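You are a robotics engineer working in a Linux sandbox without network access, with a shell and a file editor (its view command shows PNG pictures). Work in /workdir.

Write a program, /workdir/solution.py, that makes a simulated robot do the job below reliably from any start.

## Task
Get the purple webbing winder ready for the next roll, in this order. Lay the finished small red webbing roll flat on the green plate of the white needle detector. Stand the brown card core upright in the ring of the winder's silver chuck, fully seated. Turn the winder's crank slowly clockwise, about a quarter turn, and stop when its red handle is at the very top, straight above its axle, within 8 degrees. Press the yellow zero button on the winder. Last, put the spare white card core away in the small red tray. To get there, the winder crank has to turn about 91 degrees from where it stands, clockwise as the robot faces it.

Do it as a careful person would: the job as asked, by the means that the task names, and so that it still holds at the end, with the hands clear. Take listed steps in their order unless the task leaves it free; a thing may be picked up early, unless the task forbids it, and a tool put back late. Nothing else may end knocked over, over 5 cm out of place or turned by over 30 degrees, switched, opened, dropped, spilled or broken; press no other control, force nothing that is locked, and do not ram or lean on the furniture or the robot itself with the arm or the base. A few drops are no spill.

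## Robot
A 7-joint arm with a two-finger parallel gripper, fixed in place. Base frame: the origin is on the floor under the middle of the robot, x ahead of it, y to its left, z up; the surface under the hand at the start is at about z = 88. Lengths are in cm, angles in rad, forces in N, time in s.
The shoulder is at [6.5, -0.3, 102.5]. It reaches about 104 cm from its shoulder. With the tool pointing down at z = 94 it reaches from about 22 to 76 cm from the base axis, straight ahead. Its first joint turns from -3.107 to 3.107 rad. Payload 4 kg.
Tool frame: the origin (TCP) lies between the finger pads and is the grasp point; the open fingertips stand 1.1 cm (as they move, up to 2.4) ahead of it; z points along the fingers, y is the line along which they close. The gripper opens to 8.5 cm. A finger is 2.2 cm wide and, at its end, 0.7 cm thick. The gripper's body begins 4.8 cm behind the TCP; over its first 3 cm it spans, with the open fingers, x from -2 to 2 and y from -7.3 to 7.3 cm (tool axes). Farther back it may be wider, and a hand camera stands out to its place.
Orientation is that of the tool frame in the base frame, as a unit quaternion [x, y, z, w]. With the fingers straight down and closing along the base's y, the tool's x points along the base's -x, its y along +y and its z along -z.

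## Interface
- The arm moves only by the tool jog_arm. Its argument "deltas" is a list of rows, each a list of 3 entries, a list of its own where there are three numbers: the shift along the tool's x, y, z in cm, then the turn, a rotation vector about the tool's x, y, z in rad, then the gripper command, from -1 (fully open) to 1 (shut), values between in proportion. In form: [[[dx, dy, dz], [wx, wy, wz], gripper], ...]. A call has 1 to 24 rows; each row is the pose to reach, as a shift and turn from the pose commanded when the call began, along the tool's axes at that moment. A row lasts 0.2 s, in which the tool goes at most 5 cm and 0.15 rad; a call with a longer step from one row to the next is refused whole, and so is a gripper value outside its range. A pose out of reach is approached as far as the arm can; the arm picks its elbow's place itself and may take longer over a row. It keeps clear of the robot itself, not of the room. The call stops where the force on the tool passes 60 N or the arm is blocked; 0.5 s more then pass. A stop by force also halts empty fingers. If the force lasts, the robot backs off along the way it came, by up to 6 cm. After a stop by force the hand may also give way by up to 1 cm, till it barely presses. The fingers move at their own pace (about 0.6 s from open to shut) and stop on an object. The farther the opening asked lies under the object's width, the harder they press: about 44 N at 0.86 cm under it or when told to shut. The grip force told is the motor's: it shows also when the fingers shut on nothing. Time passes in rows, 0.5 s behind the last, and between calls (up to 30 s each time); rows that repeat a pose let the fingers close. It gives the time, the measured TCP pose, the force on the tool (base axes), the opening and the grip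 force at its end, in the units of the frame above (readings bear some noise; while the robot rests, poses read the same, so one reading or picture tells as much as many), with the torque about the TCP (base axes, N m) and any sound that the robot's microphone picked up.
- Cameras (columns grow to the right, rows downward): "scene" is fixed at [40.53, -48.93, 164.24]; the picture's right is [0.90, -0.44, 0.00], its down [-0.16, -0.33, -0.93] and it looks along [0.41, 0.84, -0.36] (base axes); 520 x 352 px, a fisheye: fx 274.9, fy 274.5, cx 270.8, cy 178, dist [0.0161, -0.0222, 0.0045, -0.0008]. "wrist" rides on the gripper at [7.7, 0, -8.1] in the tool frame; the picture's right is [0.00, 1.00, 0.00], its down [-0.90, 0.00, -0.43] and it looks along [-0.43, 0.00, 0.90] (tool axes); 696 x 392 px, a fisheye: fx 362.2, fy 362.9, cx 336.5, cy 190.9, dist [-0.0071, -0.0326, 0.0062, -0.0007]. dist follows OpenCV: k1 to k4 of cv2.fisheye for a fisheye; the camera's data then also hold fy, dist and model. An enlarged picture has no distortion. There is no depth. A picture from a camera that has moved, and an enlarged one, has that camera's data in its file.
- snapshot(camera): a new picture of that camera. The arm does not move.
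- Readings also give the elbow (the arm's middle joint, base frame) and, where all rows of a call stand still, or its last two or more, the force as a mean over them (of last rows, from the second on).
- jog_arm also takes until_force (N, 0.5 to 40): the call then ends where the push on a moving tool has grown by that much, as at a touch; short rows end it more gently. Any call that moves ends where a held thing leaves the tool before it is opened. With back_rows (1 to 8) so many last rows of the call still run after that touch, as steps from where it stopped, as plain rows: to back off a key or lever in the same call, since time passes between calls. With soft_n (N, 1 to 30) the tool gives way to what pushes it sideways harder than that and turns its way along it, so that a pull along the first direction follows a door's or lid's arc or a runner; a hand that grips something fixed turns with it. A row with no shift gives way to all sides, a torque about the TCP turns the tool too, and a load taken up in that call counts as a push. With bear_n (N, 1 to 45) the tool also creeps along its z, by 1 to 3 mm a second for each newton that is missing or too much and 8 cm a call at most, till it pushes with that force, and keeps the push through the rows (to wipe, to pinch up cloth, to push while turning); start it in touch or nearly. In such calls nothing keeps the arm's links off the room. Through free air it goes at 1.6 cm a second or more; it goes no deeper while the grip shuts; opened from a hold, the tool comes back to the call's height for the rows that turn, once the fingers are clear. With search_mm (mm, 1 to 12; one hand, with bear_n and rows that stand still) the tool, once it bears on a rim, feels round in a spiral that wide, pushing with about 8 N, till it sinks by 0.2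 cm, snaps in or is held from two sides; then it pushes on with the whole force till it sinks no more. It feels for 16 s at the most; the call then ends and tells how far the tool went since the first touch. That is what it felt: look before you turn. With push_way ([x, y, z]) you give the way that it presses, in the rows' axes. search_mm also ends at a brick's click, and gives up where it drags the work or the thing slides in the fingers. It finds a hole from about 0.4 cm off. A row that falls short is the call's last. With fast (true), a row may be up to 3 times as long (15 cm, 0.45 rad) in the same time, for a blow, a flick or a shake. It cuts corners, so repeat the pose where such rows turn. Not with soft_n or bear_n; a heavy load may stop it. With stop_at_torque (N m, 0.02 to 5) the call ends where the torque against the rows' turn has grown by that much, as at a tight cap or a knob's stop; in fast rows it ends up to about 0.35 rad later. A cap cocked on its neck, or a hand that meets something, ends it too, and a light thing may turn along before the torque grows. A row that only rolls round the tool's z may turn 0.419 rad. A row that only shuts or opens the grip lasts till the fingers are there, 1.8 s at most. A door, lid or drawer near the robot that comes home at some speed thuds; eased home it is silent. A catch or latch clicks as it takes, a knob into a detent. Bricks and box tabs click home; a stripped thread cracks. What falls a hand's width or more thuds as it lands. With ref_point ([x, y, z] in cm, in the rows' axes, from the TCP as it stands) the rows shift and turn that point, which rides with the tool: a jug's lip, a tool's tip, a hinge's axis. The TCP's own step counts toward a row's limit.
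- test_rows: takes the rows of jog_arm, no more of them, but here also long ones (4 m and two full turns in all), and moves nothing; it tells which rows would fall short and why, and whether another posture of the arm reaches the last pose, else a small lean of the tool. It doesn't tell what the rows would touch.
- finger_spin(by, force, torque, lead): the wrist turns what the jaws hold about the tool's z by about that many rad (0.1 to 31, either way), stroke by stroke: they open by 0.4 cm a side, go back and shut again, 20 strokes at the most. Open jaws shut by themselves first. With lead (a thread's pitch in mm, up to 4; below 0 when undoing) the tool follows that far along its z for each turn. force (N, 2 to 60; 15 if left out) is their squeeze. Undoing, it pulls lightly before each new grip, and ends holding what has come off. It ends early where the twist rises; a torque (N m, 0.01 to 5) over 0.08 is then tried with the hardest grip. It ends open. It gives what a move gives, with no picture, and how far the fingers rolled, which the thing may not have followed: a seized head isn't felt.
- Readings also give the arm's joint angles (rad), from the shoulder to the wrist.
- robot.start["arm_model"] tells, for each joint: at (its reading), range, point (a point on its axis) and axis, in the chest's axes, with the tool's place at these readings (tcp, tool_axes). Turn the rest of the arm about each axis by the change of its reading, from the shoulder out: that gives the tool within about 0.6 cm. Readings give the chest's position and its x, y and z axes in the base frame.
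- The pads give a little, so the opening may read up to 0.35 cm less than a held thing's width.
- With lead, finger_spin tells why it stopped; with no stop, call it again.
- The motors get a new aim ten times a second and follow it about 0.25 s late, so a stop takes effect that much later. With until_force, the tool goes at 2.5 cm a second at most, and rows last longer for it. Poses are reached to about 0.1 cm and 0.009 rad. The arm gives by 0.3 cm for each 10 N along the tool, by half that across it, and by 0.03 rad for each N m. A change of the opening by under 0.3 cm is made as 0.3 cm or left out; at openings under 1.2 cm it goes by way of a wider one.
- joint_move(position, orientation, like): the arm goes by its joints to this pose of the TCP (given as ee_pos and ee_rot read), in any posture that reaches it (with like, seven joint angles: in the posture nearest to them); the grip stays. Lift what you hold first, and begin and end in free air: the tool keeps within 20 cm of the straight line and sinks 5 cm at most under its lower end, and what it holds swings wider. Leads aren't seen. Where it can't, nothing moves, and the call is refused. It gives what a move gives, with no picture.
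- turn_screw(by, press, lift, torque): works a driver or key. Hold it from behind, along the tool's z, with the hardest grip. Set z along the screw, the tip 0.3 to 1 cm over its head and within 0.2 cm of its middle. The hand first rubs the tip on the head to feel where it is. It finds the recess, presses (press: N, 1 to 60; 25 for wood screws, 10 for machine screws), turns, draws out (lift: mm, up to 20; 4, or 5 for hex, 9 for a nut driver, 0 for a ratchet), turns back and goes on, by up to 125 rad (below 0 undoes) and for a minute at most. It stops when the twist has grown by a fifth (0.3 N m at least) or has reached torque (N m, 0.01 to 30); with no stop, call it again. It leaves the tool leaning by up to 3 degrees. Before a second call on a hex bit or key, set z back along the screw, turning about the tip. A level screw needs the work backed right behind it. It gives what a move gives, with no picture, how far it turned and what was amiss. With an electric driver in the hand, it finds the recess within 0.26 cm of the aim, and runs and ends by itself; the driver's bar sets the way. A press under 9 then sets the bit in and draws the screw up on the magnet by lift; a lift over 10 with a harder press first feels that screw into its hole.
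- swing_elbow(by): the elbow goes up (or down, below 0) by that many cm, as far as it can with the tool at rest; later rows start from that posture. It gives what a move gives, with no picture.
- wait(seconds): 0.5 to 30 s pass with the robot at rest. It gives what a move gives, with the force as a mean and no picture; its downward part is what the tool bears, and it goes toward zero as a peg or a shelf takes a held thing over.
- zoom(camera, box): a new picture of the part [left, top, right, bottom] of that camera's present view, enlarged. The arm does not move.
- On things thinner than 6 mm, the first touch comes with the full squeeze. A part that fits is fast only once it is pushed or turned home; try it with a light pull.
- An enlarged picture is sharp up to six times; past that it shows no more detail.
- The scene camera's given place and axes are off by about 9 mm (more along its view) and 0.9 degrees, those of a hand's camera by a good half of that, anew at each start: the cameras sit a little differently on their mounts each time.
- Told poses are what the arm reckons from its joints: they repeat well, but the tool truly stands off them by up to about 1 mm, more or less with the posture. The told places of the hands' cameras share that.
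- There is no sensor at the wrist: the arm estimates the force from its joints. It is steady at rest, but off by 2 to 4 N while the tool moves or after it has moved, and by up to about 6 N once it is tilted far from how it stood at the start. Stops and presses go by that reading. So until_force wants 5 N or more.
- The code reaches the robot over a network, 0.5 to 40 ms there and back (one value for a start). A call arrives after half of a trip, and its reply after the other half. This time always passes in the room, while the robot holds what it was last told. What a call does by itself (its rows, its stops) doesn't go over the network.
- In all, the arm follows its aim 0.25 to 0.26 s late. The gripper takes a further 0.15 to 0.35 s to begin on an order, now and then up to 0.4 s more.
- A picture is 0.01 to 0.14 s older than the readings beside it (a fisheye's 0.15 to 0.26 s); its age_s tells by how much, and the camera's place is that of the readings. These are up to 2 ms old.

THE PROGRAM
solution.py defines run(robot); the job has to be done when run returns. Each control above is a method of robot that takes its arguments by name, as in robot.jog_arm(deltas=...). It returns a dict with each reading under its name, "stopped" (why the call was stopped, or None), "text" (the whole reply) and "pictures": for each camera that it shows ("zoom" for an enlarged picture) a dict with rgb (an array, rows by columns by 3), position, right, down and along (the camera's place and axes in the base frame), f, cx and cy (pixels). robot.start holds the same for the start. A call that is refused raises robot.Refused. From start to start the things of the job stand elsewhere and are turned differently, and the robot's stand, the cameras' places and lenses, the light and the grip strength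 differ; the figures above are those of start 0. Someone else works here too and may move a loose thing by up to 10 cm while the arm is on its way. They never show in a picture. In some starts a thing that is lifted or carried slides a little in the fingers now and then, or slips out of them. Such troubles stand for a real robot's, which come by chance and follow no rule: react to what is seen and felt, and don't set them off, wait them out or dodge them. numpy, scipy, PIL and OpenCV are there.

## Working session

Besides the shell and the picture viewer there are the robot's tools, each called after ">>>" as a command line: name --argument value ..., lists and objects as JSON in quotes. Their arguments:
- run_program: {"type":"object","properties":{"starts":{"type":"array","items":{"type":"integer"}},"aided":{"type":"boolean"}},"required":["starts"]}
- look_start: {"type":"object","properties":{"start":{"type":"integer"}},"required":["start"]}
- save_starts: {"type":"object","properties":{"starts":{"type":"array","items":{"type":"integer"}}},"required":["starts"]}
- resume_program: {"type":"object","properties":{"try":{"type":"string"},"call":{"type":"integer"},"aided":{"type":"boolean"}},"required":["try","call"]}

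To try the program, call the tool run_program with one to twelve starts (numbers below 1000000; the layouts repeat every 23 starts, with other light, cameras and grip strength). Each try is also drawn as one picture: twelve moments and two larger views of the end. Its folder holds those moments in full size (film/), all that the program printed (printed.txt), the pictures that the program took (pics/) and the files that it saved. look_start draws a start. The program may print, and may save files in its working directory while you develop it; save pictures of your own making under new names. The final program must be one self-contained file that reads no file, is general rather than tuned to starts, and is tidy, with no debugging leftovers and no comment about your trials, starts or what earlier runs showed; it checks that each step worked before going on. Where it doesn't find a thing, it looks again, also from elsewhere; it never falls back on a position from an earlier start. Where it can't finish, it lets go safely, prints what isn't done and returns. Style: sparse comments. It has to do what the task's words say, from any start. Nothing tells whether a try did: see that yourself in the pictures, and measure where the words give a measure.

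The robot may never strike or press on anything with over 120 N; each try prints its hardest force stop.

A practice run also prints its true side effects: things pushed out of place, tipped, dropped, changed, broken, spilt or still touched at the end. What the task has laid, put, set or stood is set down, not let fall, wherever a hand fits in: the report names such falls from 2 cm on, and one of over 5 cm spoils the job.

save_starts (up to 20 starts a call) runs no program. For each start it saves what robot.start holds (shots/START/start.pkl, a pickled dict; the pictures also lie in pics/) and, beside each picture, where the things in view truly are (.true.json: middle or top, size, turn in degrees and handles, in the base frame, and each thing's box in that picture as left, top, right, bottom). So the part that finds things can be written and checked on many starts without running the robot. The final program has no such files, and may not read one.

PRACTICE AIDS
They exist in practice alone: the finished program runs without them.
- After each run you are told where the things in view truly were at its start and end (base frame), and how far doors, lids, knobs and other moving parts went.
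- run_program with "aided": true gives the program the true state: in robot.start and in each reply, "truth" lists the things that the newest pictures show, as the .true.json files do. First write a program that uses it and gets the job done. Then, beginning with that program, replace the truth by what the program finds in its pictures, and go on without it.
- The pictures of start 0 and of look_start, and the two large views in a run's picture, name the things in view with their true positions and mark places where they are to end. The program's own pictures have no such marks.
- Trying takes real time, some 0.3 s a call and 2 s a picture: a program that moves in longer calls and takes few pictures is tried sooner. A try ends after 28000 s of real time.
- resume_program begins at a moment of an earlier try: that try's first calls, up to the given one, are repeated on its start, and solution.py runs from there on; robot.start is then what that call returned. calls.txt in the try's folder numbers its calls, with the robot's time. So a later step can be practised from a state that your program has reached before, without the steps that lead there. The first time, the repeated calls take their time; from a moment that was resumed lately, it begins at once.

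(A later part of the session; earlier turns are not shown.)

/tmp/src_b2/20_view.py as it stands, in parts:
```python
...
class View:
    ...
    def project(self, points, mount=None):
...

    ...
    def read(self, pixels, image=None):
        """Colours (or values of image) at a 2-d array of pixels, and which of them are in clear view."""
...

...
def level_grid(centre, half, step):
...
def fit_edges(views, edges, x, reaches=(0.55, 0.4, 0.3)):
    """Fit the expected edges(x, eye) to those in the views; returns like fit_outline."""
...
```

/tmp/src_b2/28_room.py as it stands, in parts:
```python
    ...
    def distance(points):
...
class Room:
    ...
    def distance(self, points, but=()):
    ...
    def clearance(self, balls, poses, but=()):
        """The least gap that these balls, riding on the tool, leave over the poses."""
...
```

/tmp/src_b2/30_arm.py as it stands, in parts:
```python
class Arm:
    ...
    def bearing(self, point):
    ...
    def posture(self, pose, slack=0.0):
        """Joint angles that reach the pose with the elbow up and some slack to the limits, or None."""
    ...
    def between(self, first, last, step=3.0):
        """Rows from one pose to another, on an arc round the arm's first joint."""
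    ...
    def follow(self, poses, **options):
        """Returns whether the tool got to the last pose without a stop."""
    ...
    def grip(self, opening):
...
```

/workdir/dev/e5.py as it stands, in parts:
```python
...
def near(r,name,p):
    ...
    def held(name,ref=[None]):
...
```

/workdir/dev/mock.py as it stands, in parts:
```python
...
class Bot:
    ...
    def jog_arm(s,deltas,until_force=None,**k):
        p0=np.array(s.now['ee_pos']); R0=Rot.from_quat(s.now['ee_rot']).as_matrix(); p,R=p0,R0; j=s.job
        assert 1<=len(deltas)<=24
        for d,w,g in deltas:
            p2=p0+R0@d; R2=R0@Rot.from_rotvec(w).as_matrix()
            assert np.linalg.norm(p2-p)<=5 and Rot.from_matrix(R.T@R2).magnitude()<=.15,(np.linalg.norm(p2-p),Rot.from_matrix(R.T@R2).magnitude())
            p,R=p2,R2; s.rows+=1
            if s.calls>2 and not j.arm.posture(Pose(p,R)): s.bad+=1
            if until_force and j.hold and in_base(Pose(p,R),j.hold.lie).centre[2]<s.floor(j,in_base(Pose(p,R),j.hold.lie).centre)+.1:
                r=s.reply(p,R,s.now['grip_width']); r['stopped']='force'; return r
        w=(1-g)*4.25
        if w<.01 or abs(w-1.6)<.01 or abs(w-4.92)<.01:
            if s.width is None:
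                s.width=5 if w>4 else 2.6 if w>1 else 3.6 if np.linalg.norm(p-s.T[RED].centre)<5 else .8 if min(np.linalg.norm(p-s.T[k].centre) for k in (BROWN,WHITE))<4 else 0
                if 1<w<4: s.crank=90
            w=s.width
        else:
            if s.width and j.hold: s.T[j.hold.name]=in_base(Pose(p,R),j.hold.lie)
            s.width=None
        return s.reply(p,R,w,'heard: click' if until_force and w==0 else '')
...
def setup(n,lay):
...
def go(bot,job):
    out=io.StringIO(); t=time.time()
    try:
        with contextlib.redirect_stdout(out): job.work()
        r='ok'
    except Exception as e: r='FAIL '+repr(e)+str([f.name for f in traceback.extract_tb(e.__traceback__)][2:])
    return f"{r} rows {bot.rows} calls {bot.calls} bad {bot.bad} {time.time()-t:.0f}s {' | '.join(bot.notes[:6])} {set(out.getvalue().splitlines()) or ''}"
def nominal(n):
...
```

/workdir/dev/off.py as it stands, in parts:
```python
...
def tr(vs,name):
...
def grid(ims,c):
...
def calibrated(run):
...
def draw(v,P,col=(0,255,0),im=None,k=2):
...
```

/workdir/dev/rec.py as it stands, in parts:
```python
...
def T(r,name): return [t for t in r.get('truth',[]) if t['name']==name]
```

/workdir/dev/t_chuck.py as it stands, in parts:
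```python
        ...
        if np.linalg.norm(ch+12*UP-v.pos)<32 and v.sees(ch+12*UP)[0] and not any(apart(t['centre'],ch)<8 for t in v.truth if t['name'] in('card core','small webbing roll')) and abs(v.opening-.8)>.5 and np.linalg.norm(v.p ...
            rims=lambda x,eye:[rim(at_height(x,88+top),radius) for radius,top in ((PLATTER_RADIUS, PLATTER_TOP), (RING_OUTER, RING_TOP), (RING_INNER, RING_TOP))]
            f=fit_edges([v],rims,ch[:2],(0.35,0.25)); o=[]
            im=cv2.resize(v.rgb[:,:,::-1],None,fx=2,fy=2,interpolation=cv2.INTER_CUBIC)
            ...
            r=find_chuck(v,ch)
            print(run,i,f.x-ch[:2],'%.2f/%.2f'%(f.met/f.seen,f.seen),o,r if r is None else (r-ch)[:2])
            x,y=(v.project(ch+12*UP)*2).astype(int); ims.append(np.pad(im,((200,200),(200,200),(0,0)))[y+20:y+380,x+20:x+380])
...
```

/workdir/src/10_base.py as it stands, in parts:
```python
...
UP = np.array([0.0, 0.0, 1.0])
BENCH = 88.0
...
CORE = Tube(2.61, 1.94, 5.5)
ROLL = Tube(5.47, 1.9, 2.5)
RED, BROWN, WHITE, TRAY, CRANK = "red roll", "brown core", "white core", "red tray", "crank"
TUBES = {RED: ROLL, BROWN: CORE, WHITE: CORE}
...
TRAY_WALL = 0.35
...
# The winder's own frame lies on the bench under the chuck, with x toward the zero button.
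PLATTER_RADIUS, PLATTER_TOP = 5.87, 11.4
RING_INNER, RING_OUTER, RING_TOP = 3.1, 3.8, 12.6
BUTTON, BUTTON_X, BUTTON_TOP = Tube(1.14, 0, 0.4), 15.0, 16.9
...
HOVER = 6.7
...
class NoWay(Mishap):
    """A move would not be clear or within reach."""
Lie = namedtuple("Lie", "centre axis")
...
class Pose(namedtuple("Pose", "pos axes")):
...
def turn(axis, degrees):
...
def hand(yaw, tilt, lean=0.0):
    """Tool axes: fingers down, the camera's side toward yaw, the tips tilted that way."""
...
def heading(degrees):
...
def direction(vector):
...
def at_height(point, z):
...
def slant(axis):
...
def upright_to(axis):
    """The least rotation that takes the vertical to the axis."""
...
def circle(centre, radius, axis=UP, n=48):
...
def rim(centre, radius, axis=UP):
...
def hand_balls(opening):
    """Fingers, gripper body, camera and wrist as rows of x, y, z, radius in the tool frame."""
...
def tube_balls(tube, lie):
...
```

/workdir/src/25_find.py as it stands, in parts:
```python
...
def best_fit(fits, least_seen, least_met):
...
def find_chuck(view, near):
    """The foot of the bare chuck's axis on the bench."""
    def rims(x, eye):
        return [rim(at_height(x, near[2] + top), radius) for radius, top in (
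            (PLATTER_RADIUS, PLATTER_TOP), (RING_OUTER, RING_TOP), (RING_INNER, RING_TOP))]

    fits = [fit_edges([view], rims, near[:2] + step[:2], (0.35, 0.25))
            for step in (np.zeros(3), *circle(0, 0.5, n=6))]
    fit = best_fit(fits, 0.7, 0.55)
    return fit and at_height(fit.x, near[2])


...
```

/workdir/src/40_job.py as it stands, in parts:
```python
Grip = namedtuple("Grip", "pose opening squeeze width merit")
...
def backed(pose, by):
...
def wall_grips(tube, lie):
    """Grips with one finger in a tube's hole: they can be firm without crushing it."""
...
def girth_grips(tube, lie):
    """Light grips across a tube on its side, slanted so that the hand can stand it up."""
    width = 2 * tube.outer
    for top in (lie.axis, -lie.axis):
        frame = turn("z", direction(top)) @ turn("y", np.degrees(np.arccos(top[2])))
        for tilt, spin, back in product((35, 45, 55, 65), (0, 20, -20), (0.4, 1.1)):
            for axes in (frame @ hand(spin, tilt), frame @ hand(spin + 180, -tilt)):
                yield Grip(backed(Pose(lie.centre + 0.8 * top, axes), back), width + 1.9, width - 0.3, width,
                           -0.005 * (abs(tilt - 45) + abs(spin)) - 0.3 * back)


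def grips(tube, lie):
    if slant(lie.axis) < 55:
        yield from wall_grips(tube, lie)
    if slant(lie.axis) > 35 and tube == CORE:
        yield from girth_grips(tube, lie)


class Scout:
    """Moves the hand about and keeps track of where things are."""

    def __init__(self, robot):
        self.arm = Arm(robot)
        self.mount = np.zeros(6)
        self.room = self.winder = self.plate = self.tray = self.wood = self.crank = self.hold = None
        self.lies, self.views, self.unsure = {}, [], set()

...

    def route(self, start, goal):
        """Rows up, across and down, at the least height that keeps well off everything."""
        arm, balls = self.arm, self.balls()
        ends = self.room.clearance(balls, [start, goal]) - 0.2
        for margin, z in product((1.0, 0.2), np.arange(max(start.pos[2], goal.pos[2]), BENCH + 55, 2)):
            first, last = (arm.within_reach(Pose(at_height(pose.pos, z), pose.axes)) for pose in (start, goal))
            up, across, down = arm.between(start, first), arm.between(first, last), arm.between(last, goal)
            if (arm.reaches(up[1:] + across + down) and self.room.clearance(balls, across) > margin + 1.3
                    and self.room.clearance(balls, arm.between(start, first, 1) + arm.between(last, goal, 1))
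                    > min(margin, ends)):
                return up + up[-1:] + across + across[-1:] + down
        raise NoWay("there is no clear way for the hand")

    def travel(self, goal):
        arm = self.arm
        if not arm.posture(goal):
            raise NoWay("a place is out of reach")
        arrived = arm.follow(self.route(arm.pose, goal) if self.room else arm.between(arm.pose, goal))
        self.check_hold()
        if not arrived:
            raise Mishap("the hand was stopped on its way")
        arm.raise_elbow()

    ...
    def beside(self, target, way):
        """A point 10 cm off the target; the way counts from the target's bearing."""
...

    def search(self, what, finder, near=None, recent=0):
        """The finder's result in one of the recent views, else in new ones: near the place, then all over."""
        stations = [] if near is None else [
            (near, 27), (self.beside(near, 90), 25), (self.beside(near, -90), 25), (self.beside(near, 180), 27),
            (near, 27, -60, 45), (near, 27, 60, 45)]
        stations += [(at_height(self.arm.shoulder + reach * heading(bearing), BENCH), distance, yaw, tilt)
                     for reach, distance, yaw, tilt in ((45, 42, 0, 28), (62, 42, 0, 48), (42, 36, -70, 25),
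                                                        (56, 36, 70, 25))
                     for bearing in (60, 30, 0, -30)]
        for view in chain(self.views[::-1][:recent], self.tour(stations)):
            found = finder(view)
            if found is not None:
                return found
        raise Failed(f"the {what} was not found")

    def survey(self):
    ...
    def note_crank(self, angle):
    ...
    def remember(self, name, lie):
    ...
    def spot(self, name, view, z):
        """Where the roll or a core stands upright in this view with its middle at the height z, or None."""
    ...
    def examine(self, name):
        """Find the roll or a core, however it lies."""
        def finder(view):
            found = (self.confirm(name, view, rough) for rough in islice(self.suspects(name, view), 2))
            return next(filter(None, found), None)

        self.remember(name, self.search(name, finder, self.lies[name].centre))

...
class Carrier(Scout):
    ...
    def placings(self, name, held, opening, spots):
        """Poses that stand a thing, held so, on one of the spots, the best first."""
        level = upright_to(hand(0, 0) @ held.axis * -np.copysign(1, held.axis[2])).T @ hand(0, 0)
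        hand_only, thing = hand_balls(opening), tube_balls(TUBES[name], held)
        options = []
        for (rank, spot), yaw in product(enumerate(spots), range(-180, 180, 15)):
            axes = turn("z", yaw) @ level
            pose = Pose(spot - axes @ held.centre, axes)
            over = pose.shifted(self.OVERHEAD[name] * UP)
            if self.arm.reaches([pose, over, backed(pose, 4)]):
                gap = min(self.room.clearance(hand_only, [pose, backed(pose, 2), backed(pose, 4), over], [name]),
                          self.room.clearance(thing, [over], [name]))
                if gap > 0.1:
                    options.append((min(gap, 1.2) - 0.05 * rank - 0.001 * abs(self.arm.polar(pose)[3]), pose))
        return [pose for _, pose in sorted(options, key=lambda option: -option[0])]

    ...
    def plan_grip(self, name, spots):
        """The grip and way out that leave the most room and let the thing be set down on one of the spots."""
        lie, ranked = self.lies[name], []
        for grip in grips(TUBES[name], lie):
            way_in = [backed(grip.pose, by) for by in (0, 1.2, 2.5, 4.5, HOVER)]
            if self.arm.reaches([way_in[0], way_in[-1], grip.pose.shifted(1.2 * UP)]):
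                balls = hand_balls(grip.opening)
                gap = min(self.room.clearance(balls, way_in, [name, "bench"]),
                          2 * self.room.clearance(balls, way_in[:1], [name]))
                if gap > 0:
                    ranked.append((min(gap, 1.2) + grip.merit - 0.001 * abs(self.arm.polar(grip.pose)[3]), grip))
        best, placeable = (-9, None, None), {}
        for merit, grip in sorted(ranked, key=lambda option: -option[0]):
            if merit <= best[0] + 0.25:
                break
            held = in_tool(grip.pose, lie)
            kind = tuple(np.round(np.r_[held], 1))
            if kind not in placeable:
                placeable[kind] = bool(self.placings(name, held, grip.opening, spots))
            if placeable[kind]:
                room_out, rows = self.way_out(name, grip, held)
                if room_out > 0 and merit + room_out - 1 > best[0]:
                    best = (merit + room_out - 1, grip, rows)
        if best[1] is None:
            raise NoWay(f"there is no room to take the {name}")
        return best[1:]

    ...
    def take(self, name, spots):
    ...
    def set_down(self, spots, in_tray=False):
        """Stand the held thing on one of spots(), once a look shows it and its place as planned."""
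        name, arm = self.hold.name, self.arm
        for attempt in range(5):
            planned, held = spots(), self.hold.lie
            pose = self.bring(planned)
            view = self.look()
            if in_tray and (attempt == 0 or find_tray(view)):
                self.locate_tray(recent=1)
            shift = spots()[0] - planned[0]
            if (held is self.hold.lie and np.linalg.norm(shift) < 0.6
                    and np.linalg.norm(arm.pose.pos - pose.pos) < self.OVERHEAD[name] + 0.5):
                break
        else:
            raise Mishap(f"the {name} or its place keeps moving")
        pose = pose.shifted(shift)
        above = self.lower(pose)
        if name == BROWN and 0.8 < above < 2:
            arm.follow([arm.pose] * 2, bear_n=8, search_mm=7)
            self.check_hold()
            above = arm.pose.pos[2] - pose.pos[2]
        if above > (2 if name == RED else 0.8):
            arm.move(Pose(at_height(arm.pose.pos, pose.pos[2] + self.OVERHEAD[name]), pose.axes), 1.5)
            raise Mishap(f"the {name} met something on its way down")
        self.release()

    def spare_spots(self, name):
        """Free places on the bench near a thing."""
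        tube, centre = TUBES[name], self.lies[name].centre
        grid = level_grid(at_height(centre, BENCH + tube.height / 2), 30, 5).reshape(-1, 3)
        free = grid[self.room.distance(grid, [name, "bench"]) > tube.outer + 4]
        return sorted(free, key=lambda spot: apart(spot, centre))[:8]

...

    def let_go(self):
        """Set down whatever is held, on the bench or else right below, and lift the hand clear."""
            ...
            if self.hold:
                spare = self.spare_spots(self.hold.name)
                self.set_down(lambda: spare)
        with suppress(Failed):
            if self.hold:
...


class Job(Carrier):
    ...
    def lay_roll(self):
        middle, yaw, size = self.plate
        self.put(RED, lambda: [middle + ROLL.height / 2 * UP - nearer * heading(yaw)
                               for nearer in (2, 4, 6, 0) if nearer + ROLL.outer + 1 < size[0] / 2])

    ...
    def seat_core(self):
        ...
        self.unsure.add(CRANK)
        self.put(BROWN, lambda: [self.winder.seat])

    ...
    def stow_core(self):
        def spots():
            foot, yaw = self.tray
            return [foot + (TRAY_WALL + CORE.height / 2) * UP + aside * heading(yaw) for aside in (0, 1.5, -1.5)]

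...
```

View /workdir/v/a.png

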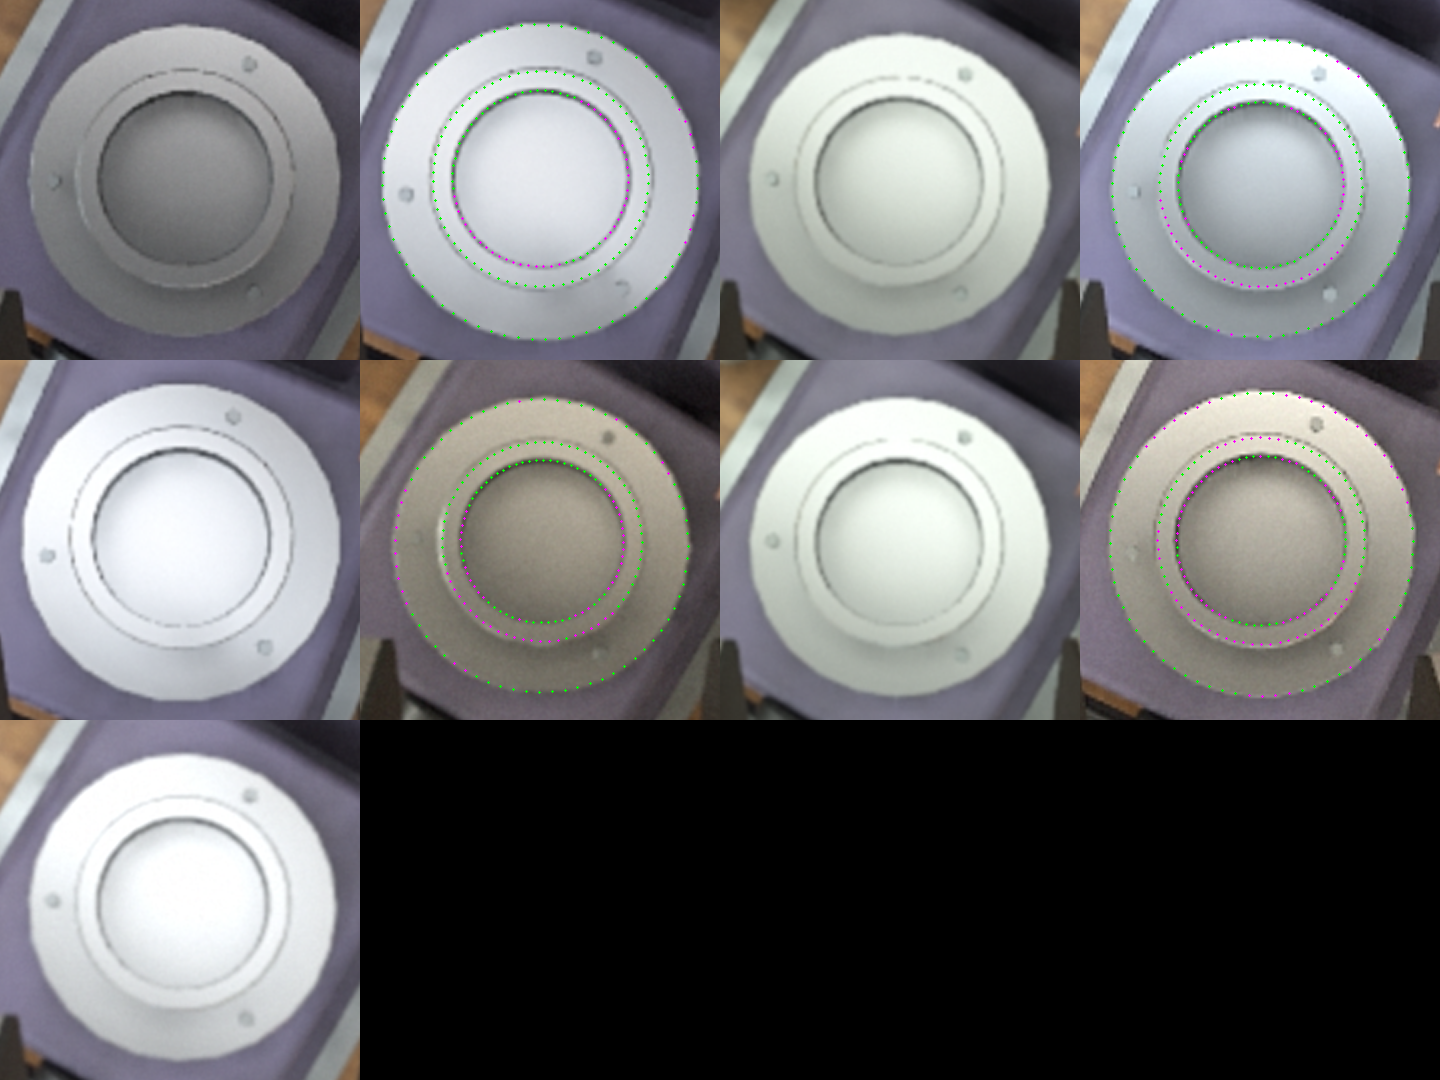

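```bash
cd /workdir && python - <<'E'
p='src/10_base.py'; s=open(p).read()
s=s.replace("PLATTER_RADIUS, PLATTER_TOP = 5.87, 11.4","PLATTER_RADIUS, PLATTER_TOP = 5.93, 11.4").replace("RING_INNER, RING_OUTER, RING_TOP = 3.1, 3.8, 12.6","RING_INNER, RING_OUTER, RING_TOP = 3.17, 3.84, 12.6")
open(p,'w').write(s)
p='src/25_find.py'; s=open(p).read()
s=s.replace('''        return [rim(at_height(x, near[2] + top), radius) for radius, top in (''','''        return [rim(x + top * UP, radius) for radius, top in (''')
s=s.replace('''    fits = [fit_edges([view], rims, near[:2] + step[:2], (0.35, 0.25))
            for step in (np.zeros(3), *circle(0, 0.5, n=6))]
    fit = best_fit(fits, 0.7, 0.55)
''','''    fits = [fit_edges([view], rims, start, (0.35, 0.25, 0.25)) for start in (near, *circle(near, 0.5, n=6))]
    fit = best_fit([fit for fit in fits if abs(fit.x[2] - near[2]) < 0.7], 0.7, 0.55)
''')
open(p,'w').write(s)
E
sed -i 's/rim(at_height(x,88+top),radius)/rim(x+top*UP,radius)/; s/rims,ch\[:2\],(0.35,0.25)/rims,ch,(0.35,0.25,.25)/; s/f.x-ch\[:2\]/f.x-ch/' dev/t_chuck.py; OMP_NUM_THREADS=1 python dev/t_chuck.py 014_start{23,24,27,29} 012_start{24,26,27,28,30}; OMP_NUM_THREADS=1 python dev/t_pair.py 014_start24 014_start23 014_start27 014_start29 | grep roll
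cat > /tmp/f.py <<'E'
exec(open('/workdir/dev/off.py').read())
ims=[]
for run,i,p in (('012_start27',5,[-26.68,-0.67]),('012_start26',9,[2.48,25.98]),('012_start26',10,[-13.75,32.82]),('012_start28',14,[3.21,33.25]),('014_start23',5,[-18.91,34.12]),('014_start24',15,[-16.34,33.34]),('012_start23',6,[-5.41,-64.24]),('012_start27',9,[-45.28,16.7])):
    V,m,ok=calibrated(run); v=V[i]
    ch=np.array(tr(V,'webbing winder zero button')[0]['centre'])-[15,0,0]; c=at_height(ch[:2]+p,93.5)
    im=draw(v,np.vstack([circle(c,2.6,n=16),circle(c,1.94,n=16)])); x,y=(v.project(c)*2).astype(int); ims.append(np.pad(im,((200,200),(200,200),(0,0)))[y+50:y+350,x+50:x+350])
cv2.imwrite('/workdir/v/a.png',grid(ims,4))
E
python /tmp/f.py
```

```text
014_start23 9 [ 0.12 -0.11  0.23] 0.88/1.00 ['0.00 72/72', '0.02 43/72', '0.00 72/72'] [ 0.12 -0.11]
014_start24 10 [0.08 0.04 0.03] 1.00/1.00 ['0.00 72/72', '0.00 72/72', '0.02 72/72'] [0.08 0.04]
014_start27 10 [-0.07  0.05  0.1 ] 1.00/1.00 ['0.00 72/72', '-0.02 71/72', '0.02 72/72'] [-0.07  0.05]
014_start29 10 [-0.17 -0.08  0.03] 0.90/1.00 ['-0.02 72/72', '0.02 47/72', '0.00 72/72'] [-0.17 -0.08]
012_start24 8 [0.11 0.03 0.01] 0.98/1.00 ['0.00 72/72', '0.00 72/72', '0.00 69/72'] [0.1  0.02]
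012_start26 8 [-0.03 -0.05  0.11] 0.89/1.00 ['0.00 70/72', '0.00 47/72', '0.00 72/72'] [-0.03 -0.05]
012_start27 8 [-0.12  0.03  0.12] 1.00/1.00 ['0.00 72/72', '-0.02 71/72', '0.02 72/72'] [-0.12  0.03]
012_start28 8 [-0.01  0.01  0.12] 0.91/1.00 ['0.00 72/72', '0.02 50/72', '0.00 72/72'] [-0.01  0.01]
012_start30 8 [-0.04 -0.09 -0.02] 1.00/1.00 ['0.00 72/72', '-0.02 72/72', '0.02 72/72'] [-0.04 -0.09]
24 7 roll z96 one 0.85/1.00 e[ 0.06 -0.    0.08] | par22 0.90/0.95 e[ 0.1  -0.01  0.  ] s1 | par22 0.92/0.95 e[ 0.04 -0.02  0.08] s1
23 7 roll z96 one 0.71/1.00 e[ 0.11 -0.12  0.26] | par21 0.88/0.96 e[ 0.09 -0.16  0.15] s0
27 7 roll z96 one 0.59/1.00 e[ 0.08 -0.03  0.22] | par21 0.82/0.95 e[0.08 0.02 0.03] s0 | par20 0.85/0.95 e[ 0.07 -0.05  0.09] s1
29 7 roll z96 one 0.69/1.00 e[-0.09 -0.05  0.06] | par21 0.84/0.95 e[-0.1  -0.05  0.02] s0 | par20 0.89/0.95 e[-0.1  -0.08  0.02] s1
```

View /workdir/v/a.png

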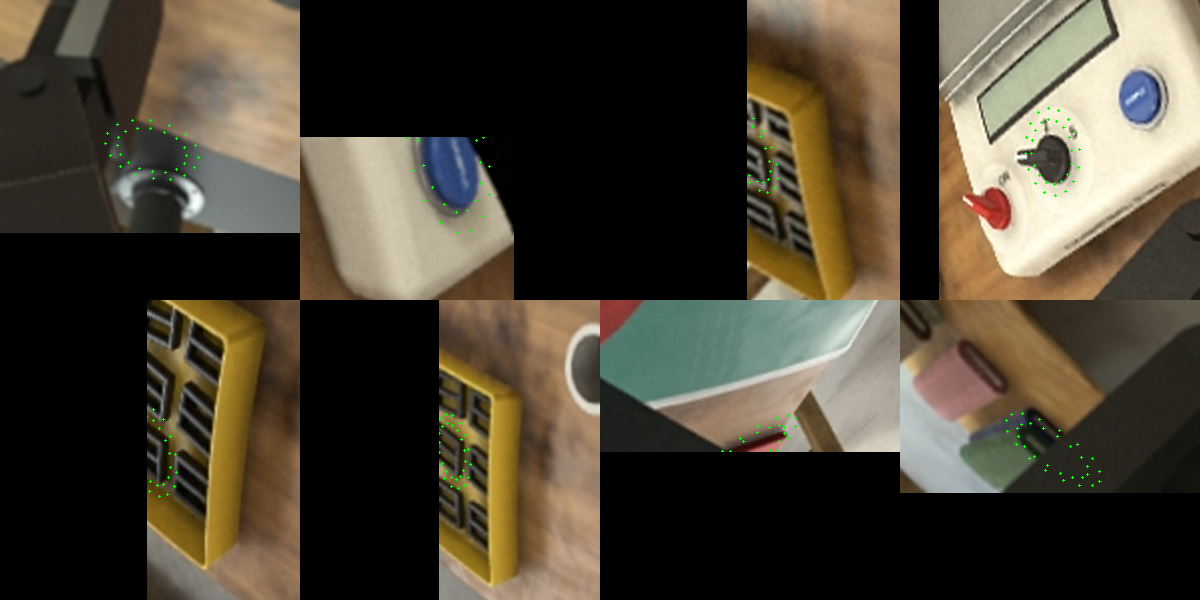

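```bash
cd /workdir && python - <<'E'
p='src/40_job.py'; s=open(p).read()
a=s.index("    def search(self"); b=s.index("        stations += [(at_height(self.arm.shoulder")
s=s[:a]+'''    def search(self, what, finder, near=None, recent=0, aslant=False):
        """The finder's result in one of the recent views, else in new ones: near the place, then all over."""
        stations = [] if near is None or aslant else [(near, 27)]
        if near is not None:
            stations += [(self.beside(near, way), 26) for way in (90, -90, 180)]
            stations += [(near, 27, yaw, 45) for yaw in (-60, 60)]
'''+s[b:]
s=s.replace("self.search(name, finder, self.lies[name].centre))","self.search(name, finder, self.lies[name].centre, aslant=True))")
open(p,'w').write(s)
E
cat > dev/mock_fall.py <<'E'
exec(open('/workdir/dev/mock.py').read().split("if __name__")[0])
def case(a):
    kind,seed=a; rng=np.random.default_rng(seed); n=int(rng.integers(23))
    bot,job=setup(n,L[n]); job.survey(); c=job.winder.chuck; room=job.room
    name=RED if kind.startswith('roll') else [BROWN,WHITE][seed%2] if kind!='ring' and kind!='onring' else BROWN
    tube=TUBES[name]
    def setlie(k,l): bot.T[k]=l; job.remember(k,l)
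    if name!=RED: setlie(RED,Lie(job.plate[0]+[-3,0,1.25],UP))
    if name==WHITE: setlie(BROWN,Lie(job.winder.seat,UP)); bot.crank=90; job.note_crank(90); job.zeroed=True
    for _ in range(5000):
        if kind=='lying':
            p=c+[rng.uniform(-29,8),rng.uniform(-30,25),2.6]; lie=Lie(p,heading(rng.uniform(0,360))); but=[name,'bench']
        elif kind=='upright':
            p=c+[rng.uniform(-29,8),rng.uniform(-30,25),2.75]; lie=Lie(p,UP); but=[name,'bench']
        elif kind=='ring':
            d=heading(rng.uniform(0,360)); t=np.radians(rng.uniform(8,26)); ax=UP*np.cos(t)+d*np.sin(t)
            lie=Lie(job.winder.seat-d*rng.uniform(-1,1)+UP*(2.6*np.sin(t)+2.75*(np.cos(t)-1)),ax); break
        elif kind=='onring':
            lie=Lie(c+heading(rng.uniform(0,360))*rng.uniform(0,1)+UP*rng.uniform(14.3,15.2),heading(rng.uniform(0,360))); break
        elif kind=='roll':
            t=np.radians(rng.uniform(0,20)); ax=UP*np.cos(t)+heading(rng.uniform(0,360))*np.sin(t)
            lie=Lie(c+[rng.uniform(-6,14),rng.uniform(-26,-10),1.25+5.47*np.sin(t)],ax); but=[name,'bench']
        elif kind=='rollsteep':
            t=np.radians(rng.uniform(25,50)); ax=UP*np.cos(t)+heading(rng.choice([90,-90])+rng.uniform(-20,20))*np.sin(t)
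            lie=Lie(c+[rng.uniform(-6,14),rng.uniform(-26,-10),1.25*np.cos(t)+5.47*np.sin(t)],ax); but=[name,'bench']
        g=room.clearance(tube_balls(tube,lie),[Pose(np.zeros(3),np.eye(3))],but)
        if g>0 and room.distance(lie.centre,but)>1 and (g<3 or rng.random()<.3) and (kind!='rollsteep' or g<.3): break
    setlie(name,lie); job.survey=lambda:None
    return kind,f'{seed} L{n} {name[0]} {lie.centre-c} ax {lie.axis} '+go(bot,job)
from multiprocessing import Pool
kinds=sys.argv[2:]; N=int(sys.argv[1]); cnt={}
with Pool(2) as p:
    for k,o in p.imap(case,[(k,s) for k in kinds for s in range(N)]):
        ok=' ok ' in o; cnt.setdefault(k,[]).append(ok)
        if not ok or os.environ.get('ALL'): print(k,o[:330])
print({k:f'{sum(v)}/{len(v)}' for k,v in cnt.items()})
E
OMP_NUM_THREADS=1 ALL=1 timeout 560 python dev/mock_fall.py 24 lying
```

```text
lying 0 L19 b [-19.02 -27.75   2.6 ] ax [0.99 0.1  0.  ] FAIL Failed('too many tries went wrong')[] rows 693 calls 64 bad 0 12s  {'Trying again: there is no room to take the brown core.'}
lying 1 L10 w [-21.47 -15.57   2.6 ] ax [ 0. -1.  0.] ok rows 439 calls 43 bad 0 5s wG y-118 t35 l0 gap0.8 as0.0 | w y-1 t-0 l0 gap2.9 as0.0 
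lying 2 L19 b [-26.96 -14.88   2.6 ] ax [-0.55 -0.84  0.  ] FAIL Failed('too many tries went wrong')[] rows 693 calls 64 bad 0 15s  {'Trying again: there is no room to take the brown core.'}
lying 3 L18 w [-20.24  14.07   2.6 ] ax [-0.87 -0.49  0.  ] ok rows 439 calls 41 bad 0 3s wG y-10 t-23 l22 gap0.5 as0.0 | w y1 t-0 l0 gap2.9 as0.0 
lying 4 L16 b [-20.97   8.09   2.6 ] ax [ 0.13 -0.99  0.  ] ok rows 567 calls 53 bad 0 3s bG y50 t-35 l0 gap1.1 as2.0 | w y28 t-0 l0 gap2.8 as2.0 
lying 5 L15 w [-27.    -8.91   2.6 ] ax [-0.84  0.54  0.  ] ok rows 291 calls 25 bad 0 2s wG y124 t55 l0 gap1.2 as2.0 
lying 6 L10 b [-16.3  -9.7   2.6] ax [-0.7   0.71  0.  ] ok rows 602 calls 54 bad 0 7s bG y-78 t45 l0 gap1.1 as0.0 | w y-2 t-0 l0 gap2.9 as0.0 
lying 7 L21 w [-18.7  -15.98   2.6 ] ax [-0.94  0.34  0.  ] ok rows 454 calls 43 bad 0 5s wG y-32 t33 l-24 gap0.4 as2.0 | w y3 t-0 l0 gap2.8 as0.0 
lying 8 L16 b [-20.07 -15.86   2.6 ] ax [0.4  0.92 0.  ] ok rows 568 calls 53 bad 0 15s bG y50 t45 l0 gap1.0 as0.0 | w y28 t-0 l0 gap2.8 as2.0 
lying 9 L9 w [-28.02  -5.95   2.6 ] ax [-1.    0.09  0.  ] ok rows 272 calls 26 bad 0 2s wG y-29 t-42 l27 gap0.3 as2.0 
lying 10 L17 b [-23.84  19.86   2.6 ] ax [0.15 0.99 0.  ] ok rows 600 calls 55 bad 0 10s bG y7 t23 l22 gap0.5 as2.0 | w y-3 t-0 l0 gap2.5 as0.0 
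lying 11 L3 w [-23.53  21.05   2.6 ] ax [0.9  0.43 0.  ] ok rows 507 calls 45 bad 0 4s wG y-40 t-25 l-0 gap1.2 as0.0 | w y-4 t-0 l0 gap2.9 as0.0 
lying 12 L14 b [  6.03 -19.59   2.6 ] ax [0.43 0.9  0.  ] FAIL Failed('too many tries went wrong')[] rows 691 calls 64 bad 0 19s  {'Trying again: there is no room to take the brown core.'}
lying 13 L20 w [ 2.65 14.61  2.6 ] ax [-0.07  1.    0.  ] FAIL Failed('too many tries went wrong')[] rows 1596 calls 120 bad 0 14s  {'Trying again: there is no room to take the white core.'}
lying 14 L3 b [-15.64   8.65   2.6 ] ax [ 0.64 -0.77  0.  ] FAIL Failed('too many tries went wrong')[] rows 710 calls 64 bad 0 23s  {'Trying again: there is no room to take the brown core.'}
lying 15 L21 w [-19.43   6.99   2.6 ] ax [0.89 0.46 0.  ] ok rows 489 calls 44 bad 0 6s wG y-26 t-35 l0 gap1.1 as0.0 | w y4 t-0 l0 gap2.7 as0.0 
lying 16 L12 b [ -6.   -28.81   2.6 ] ax [ 0.71 -0.71  0.  ] ok rows 616 calls 55 bad 0 7s bG y-44 t25 l0 gap1.2 as0.0 | w y0 t-0 l0 gap2.8 as2.0 
lying 17 L17 w [-23.04   0.68   2.6 ] ax [-0.68  0.74  0.  ] FAIL Failed('too many tries went wrong')[] rows 2042 calls 156 bad 0 110s wG y-98 t-45 l-0 gap0.8 as4.5 | wG y-98 t-45 l-0 gap0.8 as4.5 | wG y-98 t-45 l-0 gap0.8 as4.5 | wG y-98 t-45 l-0 gap0.8 as4.5 | wG y-98 t-45 l-0 gap0.8 as4.5 | wG y-98 t-45 l-0 gap0.8 as4.5 {'Trying ag
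lying 18 L20 b [-24.33   4.44   2.6 ] ax [ 0.23 -0.97  0.  ] ok rows 587 calls 53 bad 0 6s bG y54 t45 l0 gap1.1 as0.0 | w y1 t-0 l0 gap2.9 as0.0 
lying 19 L13 w [  5.26 -14.94   2.6 ] ax [0.93 0.37 0.  ] ok rows 468 calls 43 bad 0 4s wG y-172 t-25 l0 gap0.1 as7.0 | w y-0 t-0 l0 gap2.9 as0.0 
lying 20 L20 b [-26.35 -24.56   2.6 ] ax [ 1.   -0.09  0.  ] ok rows 577 calls 53 bad 0 4s bG y-10 t-45 l-0 gap1.1 as0.0 | w y1 t-0 l0 gap2.9 as0.0 
lying 21 L6 w [-5.66 23.94  2.6 ] ax [-0.89  0.46  0.  ] ok rows 317 calls 27 bad 0 3s wG y-101 t50 l32 gap0.2 as2.0 
lying 22 L17 b [-27.1    0.54   2.6 ] ax [-0.78 -0.63  0.  ] ok rows 584 calls 54 bad 0 4s bG y-28 t-23 l-22 gap0.5 as2.0 | w y-3 t-0 l0 gap2.5 as0.0 
lying 23 L0 w [ -5.27 -22.92   2.6 ] ax [0.76 0.66 0.  ] ok rows 287 calls 26 bad 0 1s wG y37 t45 l0 gap1.1 as0.0 
{'lying': '18/24'}
```

```bash
cd /workdir && python - <<'E'
p='src/40_job.py'; s=open(p).read()
s=s.replace("product((35, 45, 55, 65), (0, 20, -20), (0.4, 1.1))","product((35, 45, 55, 65, 80, 95), (0, 20, -20), (0.4, 1.1))")
s=s.replace('''        """Poses that stand a thing, held so, on one of the spots, the best first."""''','''        """Poses that give a thing, held so, the lie of one of the spots, the best first."""''')
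s=s.replace('''            axes = turn("z", yaw) @ level
            pose = Pose(spot - axes @ held.centre, axes)
''','''            axes = upright_to(spot.axis) @ turn("z", yaw) @ level
            pose = Pose(spot.centre - axes @ held.centre, axes)
''')
s=s.replace("shift = spots()[0] - planned[0]","shift = spots()[0].centre - planned[0].centre")
s=s.replace('"""Stand the held thing on one of spots(), once','"""Set the held thing on one of spots(), once')
a=s.index("    def spare_spots("); b=s.index("    def let_go(")
s=s[:a]+'''    def spare_spots(self, name, lying=False):
        """Free places on the bench near a thing, for it to stand or to lie crosswise to the arm."""
        tube, centre = TUBES[name], self.lies[name].centre
        grid = level_grid(at_height(centre, BENCH + (tube.outer if lying else tube.height / 2)), 30, 5).reshape(-1, 3)
        room = self.room.distance(grid, [name, "bench"]) - tube.outer
        merits = np.minimum(room, 9) - 0.1 * np.linalg.norm(grid - centre, axis=1)
        return [Lie(grid[i], heading(self.arm.bearing(grid[i]) + side) if lying else UP)
                for i in np.argsort(-merits)[:6] if room[i] > 3 for side in ((90, -90) if lying else (0,))]

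    def put(self, name, spots, in_tray=False):
        """Take a thing to one of spots(); one that cannot go straight there is moved to where it can."""
        for places in (spots, partial(self.spare_spots, name), partial(self.spare_spots, name, name != RED)):
            try:
                if not self.hold:
                    self.take(name, places())
                return self.set_down(places, in_tray and places is spots)
            except NoWay:
                continue
        raise NoWay(f"there is no room to move the {name}")

'''+s[b:]
s=s.replace('''                spare = self.spare_spots(self.hold.name)
                self.set_down(lambda: spare)
''','''                self.set_down(partial(self.spare_spots, self.hold.name))
''')
s=s.replace('''        self.put(RED, lambda: [middle + ROLL.height / 2 * UP - nearer * heading(yaw)
''','''        self.put(RED, lambda: [Lie(middle + ROLL.height / 2 * UP - nearer * heading(yaw), UP)
''')
s=s.replace("lambda: [self.winder.seat])","lambda: [Lie(self.winder.seat, UP)])")
s=s.replace('''            return [foot + (TRAY_WALL + CORE.height / 2) * UP + aside * heading(yaw) for aside in (0, 1.5, -1.5)]''','''            return [Lie(foot + (TRAY_WALL + CORE.height / 2) * UP + aside * heading(yaw), UP)
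                    for aside in (0, 1.5, -1.5)]''')
open(p,'w').write(s)
E
sed -i 's/print(k,o\[:330\])/print(k,o[:520])/' dev/mock_fall.py; sed -i "s/bot.notes\[:6\]/bot.notes[:3]/" dev/mock.py
OMP_NUM_THREADS=1 timeout 570 python dev/mock_fall.py 24 lying
```

```text
lying 0 L19 b [-19.02 -27.75   2.6 ] ax [0.99 0.1  0.  ] FAIL Failed('too many tries went wrong')[] rows 693 calls 64 bad 0 17s  {'Trying again: there is no room to move the brown core.'}
lying 2 L19 b [-26.96 -14.88   2.6 ] ax [-0.55 -0.84  0.  ] FAIL Failed('too many tries went wrong')[] rows 693 calls 64 bad 0 18s  {'Trying again: there is no room to move the brown core.'}
lying 14 L3 b [-15.64   8.65   2.6 ] ax [ 0.64 -0.77  0.  ] FAIL Failed('too many tries went wrong')[] rows 710 calls 64 bad 0 38s  {'Trying again: there is no room to move the brown core.'}
{'lying': '21/24'}
```

```bash
cd /workdir && python - <<'E'
p='src/40_job.py'; s=open(p).read()
a=s.index("def grips(tube, lie):"); b=s.index("class Scout")
s=s[:a]+'''def end_grips(tube, lie):
    """Light grips on both ends of a tube that lies against something."""
    for side, tilt in product((90, -90), (0, 20, -20, 40, -40)):
        axes = hand(direction(lie.axis) + side, tilt)
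        yield Grip(backed(Pose(lie.centre, axes), 1.6), tube.height + 1.9, tube.height - 0.3, tube.height,
                   -0.4 - 0.005 * abs(tilt))


def grips(tube, lie):
    if slant(lie.axis) < 55:
        yield from wall_grips(tube, lie)
    if slant(lie.axis) > 35 and tube == CORE:
        yield from girth_grips(tube, lie)
    if slant(lie.axis) > 80 and tube == CORE:
        yield from end_grips(tube, lie)


'''+s[b:]
open(p,'w').write(s)
E
sed -i 's/or abs(w-4.92)<.01:/or abs(w-4.92)<.01 or abs(w-5.2)<.01:/; s/s.width=5 if w>4/s.width=w+.1 if w>4/' dev/mock.py
OMP_NUM_THREADS=1 timeout 575 python dev/mock_fall.py 40 lying
```

```text
(no output)
```

```bash
cd /workdir && OMP_NUM_THREADS=1 timeout 575 python dev/mock_fall.py 16 ring onring roll rollsteep upright
```

```text
onring 1 L10 b [ 0.14 -0.04 15.15] ax [-0.38  0.93  0.  ] FAIL Failed('too many tries went wrong')[] rows 506 calls 45 bad 0 92s bG y80 t-45 l0 gap1.1 as0.0 | bG y80 t-45 l0 gap1.1 as0.0 | bG y80 t-45 l0 gap1.1 as0.0 {'Trying again: there is no room to move the brown core.'}
{'ring': '16/16', 'onring': '15/16', 'roll': '16/16', 'rollsteep': '16/16', 'upright': '16/16'}
```

```bash
cd /workdir && python - <<'E'
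p='src/40_job.py'; s=open(p).read()
s=s.replace('''    def route(self, start, goal):
        """Rows up, across and down, at the least height that keeps well off everything."""
        arm, balls = self.arm, self.balls()
''','''    def route(self, goal, balls):
        """Rows up, across and down, at the least height that keeps well off everything, or None."""
        arm, start = self.arm, self.arm.pose
''')
s=s.replace('''                return up + up[-1:] + across + across[-1:] + down
        raise NoWay("there is no clear way for the hand")
''','''                return up + up[-1:] + across + across[-1:] + down
        return None
''')
s=s.replace('''        if not arm.posture(goal):
            raise NoWay("a place is out of reach")
        arrived = arm.follow(self.route(arm.pose, goal) if self.room else arm.between(arm.pose, goal))
''','''        rows = arm.posture(goal) and (self.route(goal, self.balls()) if self.room else arm.between(arm.pose, goal))
        if not rows:
            raise NoWay("there is no clear way for the hand")
        arrived = arm.follow(rows)
''')
s=s.replace('''                if room_out > 0 and merit + room_out - 1 > best[0]:
''','''                if (room_out > 0 and merit + room_out - 1 > best[0]
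                        and self.route(backed(grip.pose, HOVER), hand_balls(grip.opening))):
''')
open(p,'w').write(s)
p='dev/mock_fall.py'; s=open(p).read()
s=s.replace("for k,o in p.imap(case,[(k,s) for k in kinds for s in range(N)]):","for k,o in p.imap_unordered(case,[(k,s) for k in kinds for s in range(int(os.environ.get('FROM',0)),N)]):").replace("print(k,o[:520])","print(k,o[:520],flush=True)")
s=s.replace("    setlie(name,lie); job.survey=lambda:None","    setlie(name,lie); job.survey=lambda:None\n    import signal; signal.signal(signal.SIGALRM,lambda *a:1/0); signal.alarm(60)")
open(p,'w').write(s)
E
OMP_NUM_THREADS=1 ALL=1 timeout 570 python dev/mock_fall.py 40 lying | cut -c1-300
```

```text
lying 0 L19 b [-19.02 -27.75   2.6 ] ax [0.99 0.1  0.  ] ok rows 743 calls 70 bad 0 5s bG y89 t-0 l0 gap1.9 as2.0 | bG y-88 t-45 l0 gap1.3 as0.0 | w y5 t-0 l0 gap2.9 as0.0 
lying 1 L10 w [-21.47 -15.57   2.6 ] ax [ 0. -1.  0.] ok rows 439 calls 43 bad 0 9s wG y-118 t35 l0 gap0.8 as0.0 | w y-1 t-0 l0 gap2.9 as0.0 
lying 2 L19 b [-26.96 -14.88   2.6 ] ax [-0.55 -0.84  0.  ] ok rows 748 calls 70 bad 0 5s bG y-64 t-20 l0 gap1.4 as2.0 | bG y-88 t-45 l0 gap1.3 as0.0 | w y5 t-0 l0 gap2.9 as0.0 
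lying 4 L16 b [-20.97   8.09   2.6 ] ax [ 0.13 -0.99  0.  ] ok rows 567 calls 53 bad 0 3s bG y50 t-35 l0 gap1.1 as2.0 | w y28 t-0 l0 gap2.8 as2.0 
lying 3 L18 w [-20.24  14.07   2.6 ] ax [-0.87 -0.49  0.  ] ok rows 439 calls 41 bad 0 6s wG y-10 t-23 l22 gap0.5 as0.0 | w y1 t-0 l0 gap2.9 as0.0 
lying 5 L15 w [-27.    -8.91   2.6 ] ax [-0.84  0.54  0.  ] ok rows 291 calls 25 bad 0 2s wG y124 t55 l0 gap1.2 as2.0 
lying 6 L10 b [-16.3  -9.7   2.6] ax [-0.7   0.71  0.  ] ok rows 602 calls 54 bad 0 4s bG y-78 t45 l0 gap1.1 as0.0 | w y-2 t-0 l0 gap2.9 as0.0 
lying 7 L21 w [-18.7  -15.98   2.6 ] ax [-0.94  0.34  0.  ] ok rows 462 calls 43 bad 0 7s wG y-32 t33 l-24 gap0.4 as2.0 | w y-2 t-0 l0 gap2.9 as0.0 
lying 9 L9 w [-28.02  -5.95   2.6 ] ax [-1.    0.09  0.  ] ok rows 272 calls 26 bad 0 3s wG y-29 t-42 l27 gap0.3 as2.0 
lying 8 L16 b [-20.07 -15.86   2.6 ] ax [0.4  0.92 0.  ] ok rows 568 calls 53 bad 0 10s bG y50 t45 l0 gap1.0 as0.0 | w y28 t-0 l0 gap2.8 as2.0 
lying 10 L17 b [-23.84  19.86   2.6 ] ax [0.15 0.99 0.  ] ok rows 760 calls 70 bad 0 7s bG y16 t10 l0 gap0.4 as2.0 | bG y91 t45 l0 gap1.3 as0.0 | w y-3 t-0 l0 gap2.5 as0.0 
lying 11 L3 w [-23.53  21.05   2.6 ] ax [0.9  0.43 0.  ] ok rows 496 calls 44 bad 0 4s wG y-40 t-25 l-0 gap1.2 as0.0 | w y1 t-0 l0 gap2.9 as0.0 
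lying 13 L20 w [ 2.65 14.61  2.6 ] ax [-0.07  1.    0.  ] ok rows 556 calls 48 bad 0 4s wG y55 t5 l0 gap1.3 as0.2 | wG y91 t45 l0 gap1.3 as0.0 
lying 12 L14 b [  6.03 -19.59   2.6 ] ax [0.43 0.9  0.  ] ok rows 758 calls 71 bad 0 5s bG y-124 t10 l0 gap1.1 as2.0 | bG y89 t-45 l0 gap1.3 as0.0 | w y-5 t-0 l0 gap2.9 as0.0 
lying 15 L21 w [-19.43   6.99   2.6 ] ax [0.89 0.46 0.  ] ok rows 501 calls 44 bad 0 5s wG y-26 t-35 l0 gap1.1 as0.0 | w y3 t-0 l0 gap2.9 as0.0 
lying 16 L12 b [ -6.   -28.81   2.6 ] ax [ 0.71 -0.71  0.  ] ok rows 616 calls 55 bad 0 5s bG y-44 t25 l0 gap1.2 as0.0 | w y0 t-0 l0 gap2.8 as2.0 
lying 17 L17 w [-23.04   0.68   2.6 ] ax [-0.68  0.74  0.  ] ok rows 275 calls 26 bad 0 9s wG y-78 t-42 l27 gap0.3 as4.5 
lying 18 L20 b [-24.33   4.44   2.6 ] ax [ 0.23 -0.97  0.  ] ok rows 587 calls 53 bad 0 5s bG y54 t45 l0 gap1.1 as0.0 | w y1 t-0 l0 gap2.9 as0.0 
lying 19 L13 w [  5.26 -14.94   2.6 ] ax [0.93 0.37 0.  ] ok rows 459 calls 43 bad 0 4s wG y-172 t-25 l0 gap0.1 as7.0 | w y-3 t-0 l0 gap2.9 as0.0 
lying 20 L20 b [-26.35 -24.56   2.6 ] ax [ 1.   -0.09  0.  ] ok rows 577 calls 53 bad 0 2s bG y-10 t-45 l-0 gap1.1 as0.0 | w y1 t-0 l0 gap2.9 as0.0 
lying 21 L6 w [-5.66 23.94  2.6 ] ax [-0.89  0.46  0.  ] ok rows 317 calls 27 bad 0 2s wG y-101 t50 l32 gap0.2 as2.0 
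lying 22 L17 b [-27.1    0.54   2.6 ] ax [-0.78 -0.63  0.  ] ok rows 584 calls 54 bad 0 3s bG y-28 t-23 l-22 gap0.5 as2.0 | w y-3 t-0 l0 gap2.5 as0.0 
lying 23 L0 w [ -5.27 -22.92   2.6 ] ax [0.76 0.66 0.  ] ok rows 287 calls 26 bad 0 1s wG y37 t45 l0 gap1.1 as0.0 
lying 14 L3 b [-15.64   8.65   2.6 ] ax [ 0.64 -0.77  0.  ] FAIL Failed('too many tries went wrong')[] rows 710 calls 64 bad 0 40s  {'Trying again: there is no room to move the brown core.'}
lying 25 L11 w [-28.4  -24.64   2.6 ] ax [0.04 1.   0.  ] ok rows 456 calls 42 bad 0 4s wG y-10 t-20 l0 gap2.1 as2.0 | wG y92 t55 l0 gap1.4 as0.0 
lying 26 L19 b [-16.35  22.93   2.6 ] ax [-0.99 -0.12  0.  ] FAIL Failed('the brown core was not found')['take_stock', 'examine', 'search'] rows 316 calls 33 bad 0 13s bG y42 t-0 l0 gap2.2 as1.7 | bG y91 t35 l0 gap1.3 as0.0 
lying 27 L0 w [-18.15  21.89   2.6 ] ax [-0.82  0.57  0.  ] ok rows 323 calls 28 bad 0 1s wG y89 t45 l0 gap1.1 as0.0 
lying 24 L8 b [-14.01   1.61   2.6 ] ax [-1.   -0.04  0.  ] FAIL Failed('too many tries went wrong')[] rows 1280 calls 102 bad 0 28s  {'Trying again: there is no room to move the brown core.'}
lying 28 L15 b [-27.14 -11.88   2.6 ] ax [ 0.71 -0.7   0.  ] ok rows 571 calls 53 bad 0 9s bG y117 t25 l0 gap0.8 as2.0 | w y27 t12 l0 gap1.6 as0.0 
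lying 29 L21 w [-10.74 -15.     2.6 ] ax [ 0.07 -1.    0.  ] ok rows 290 calls 26 bad 0 3s wG y51 t50 l32 gap0.2 as2.0 
lying 30 L2 b [-24.95  -8.07   2.6 ] ax [-0.84 -0.54  0.  ] ok rows 567 calls 53 bad 0 2s bG y-11 t-25 l0 gap1.2 as0.0 | w y-2 t-0 l0 gap2.0 as0.0 
lying 32 L20 b [-4.16 15.66  2.6 ] ax [-0.97  0.25  0.  ] ok rows 622 calls 55 bad 0 3s bG y-50 t23 l-22 gap0.5 as0.0 | w y1 t-0 l0 gap2.9 as0.0 
lying 33 L20 w [-15.71  11.6    2.6 ] ax [-0.96 -0.27  0.  ] ok rows 301 calls 27 bad 0 1s wG y-34 t45 l0 gap1.1 as0.0 
lying 31 L12 w [-26.5   7.    2.6] ax [-0.99  0.17  0.  ] ok rows 482 calls 42 bad 0 6s wG y-68 t-23 l-22 gap0.5 as0.0 | w y21 t-0 l0 gap1.8 as0.0 
lying 35 L2 w [-12.04  21.43   2.6 ] ax [ 0.94 -0.33  0.  ] ok rows 281 calls 25 bad 0 1s wG y-75 t45 l0 gap1.1 as0.0 
lying 36 L8 b [-19.9  -22.18   2.6 ] ax [-0.47  0.88  0.  ] ok rows 554 calls 53 bad 0 2s bG y-70 t-45 l0 gap1.1 as0.0 | w y38 t12 l0 gap2.1 as1.0 
lying 34 L1 b [  3.27 -16.65   2.6 ] ax [-0.58 -0.81  0.  ] ok rows 744 calls 70 bad 0 4s bG y-132 t10 l0 gap1.3 as0.0 | bG y88 t-45 l0 gap1.3 as0.0 | w y3 t-0 l0 gap2.9 as0.0 
lying 38 L5 b [-14.24  -1.14   2.6 ] ax [-0.79  0.61  0.  ] ok rows 599 calls 54 bad 0 4s bG y-73 t9 l20 gap0.5 as2.0 | w y1 t-0 l0 gap2.9 as0.0 
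lying 39 L22 w [ -4.61 -18.34   2.6 ] ax [0.12 0.99 0.  ] ok rows 483 calls 42 bad 0 6s wG y-91 t-23 l22 gap0.5 as0.0 | w y6 t-0 l0 gap2.8 as0.0 
lying 37 L3 w [-17.2   -5.24   2.6 ] ax [ 0.99 -0.12  0.  ] FAIL ZeroDivisionError('division by zero')['stow_core', 'put', 'set_down', 'bring', 'travel', 'route', 'between', 'from_polar', 'hand', 'turn', '<lambda>'] rows 115 calls 12 bad 0 60s wG y-46 t35 l0 gap1.1 as0.0 {'Trying again: there is no 
{'lying': '36/40'}
```

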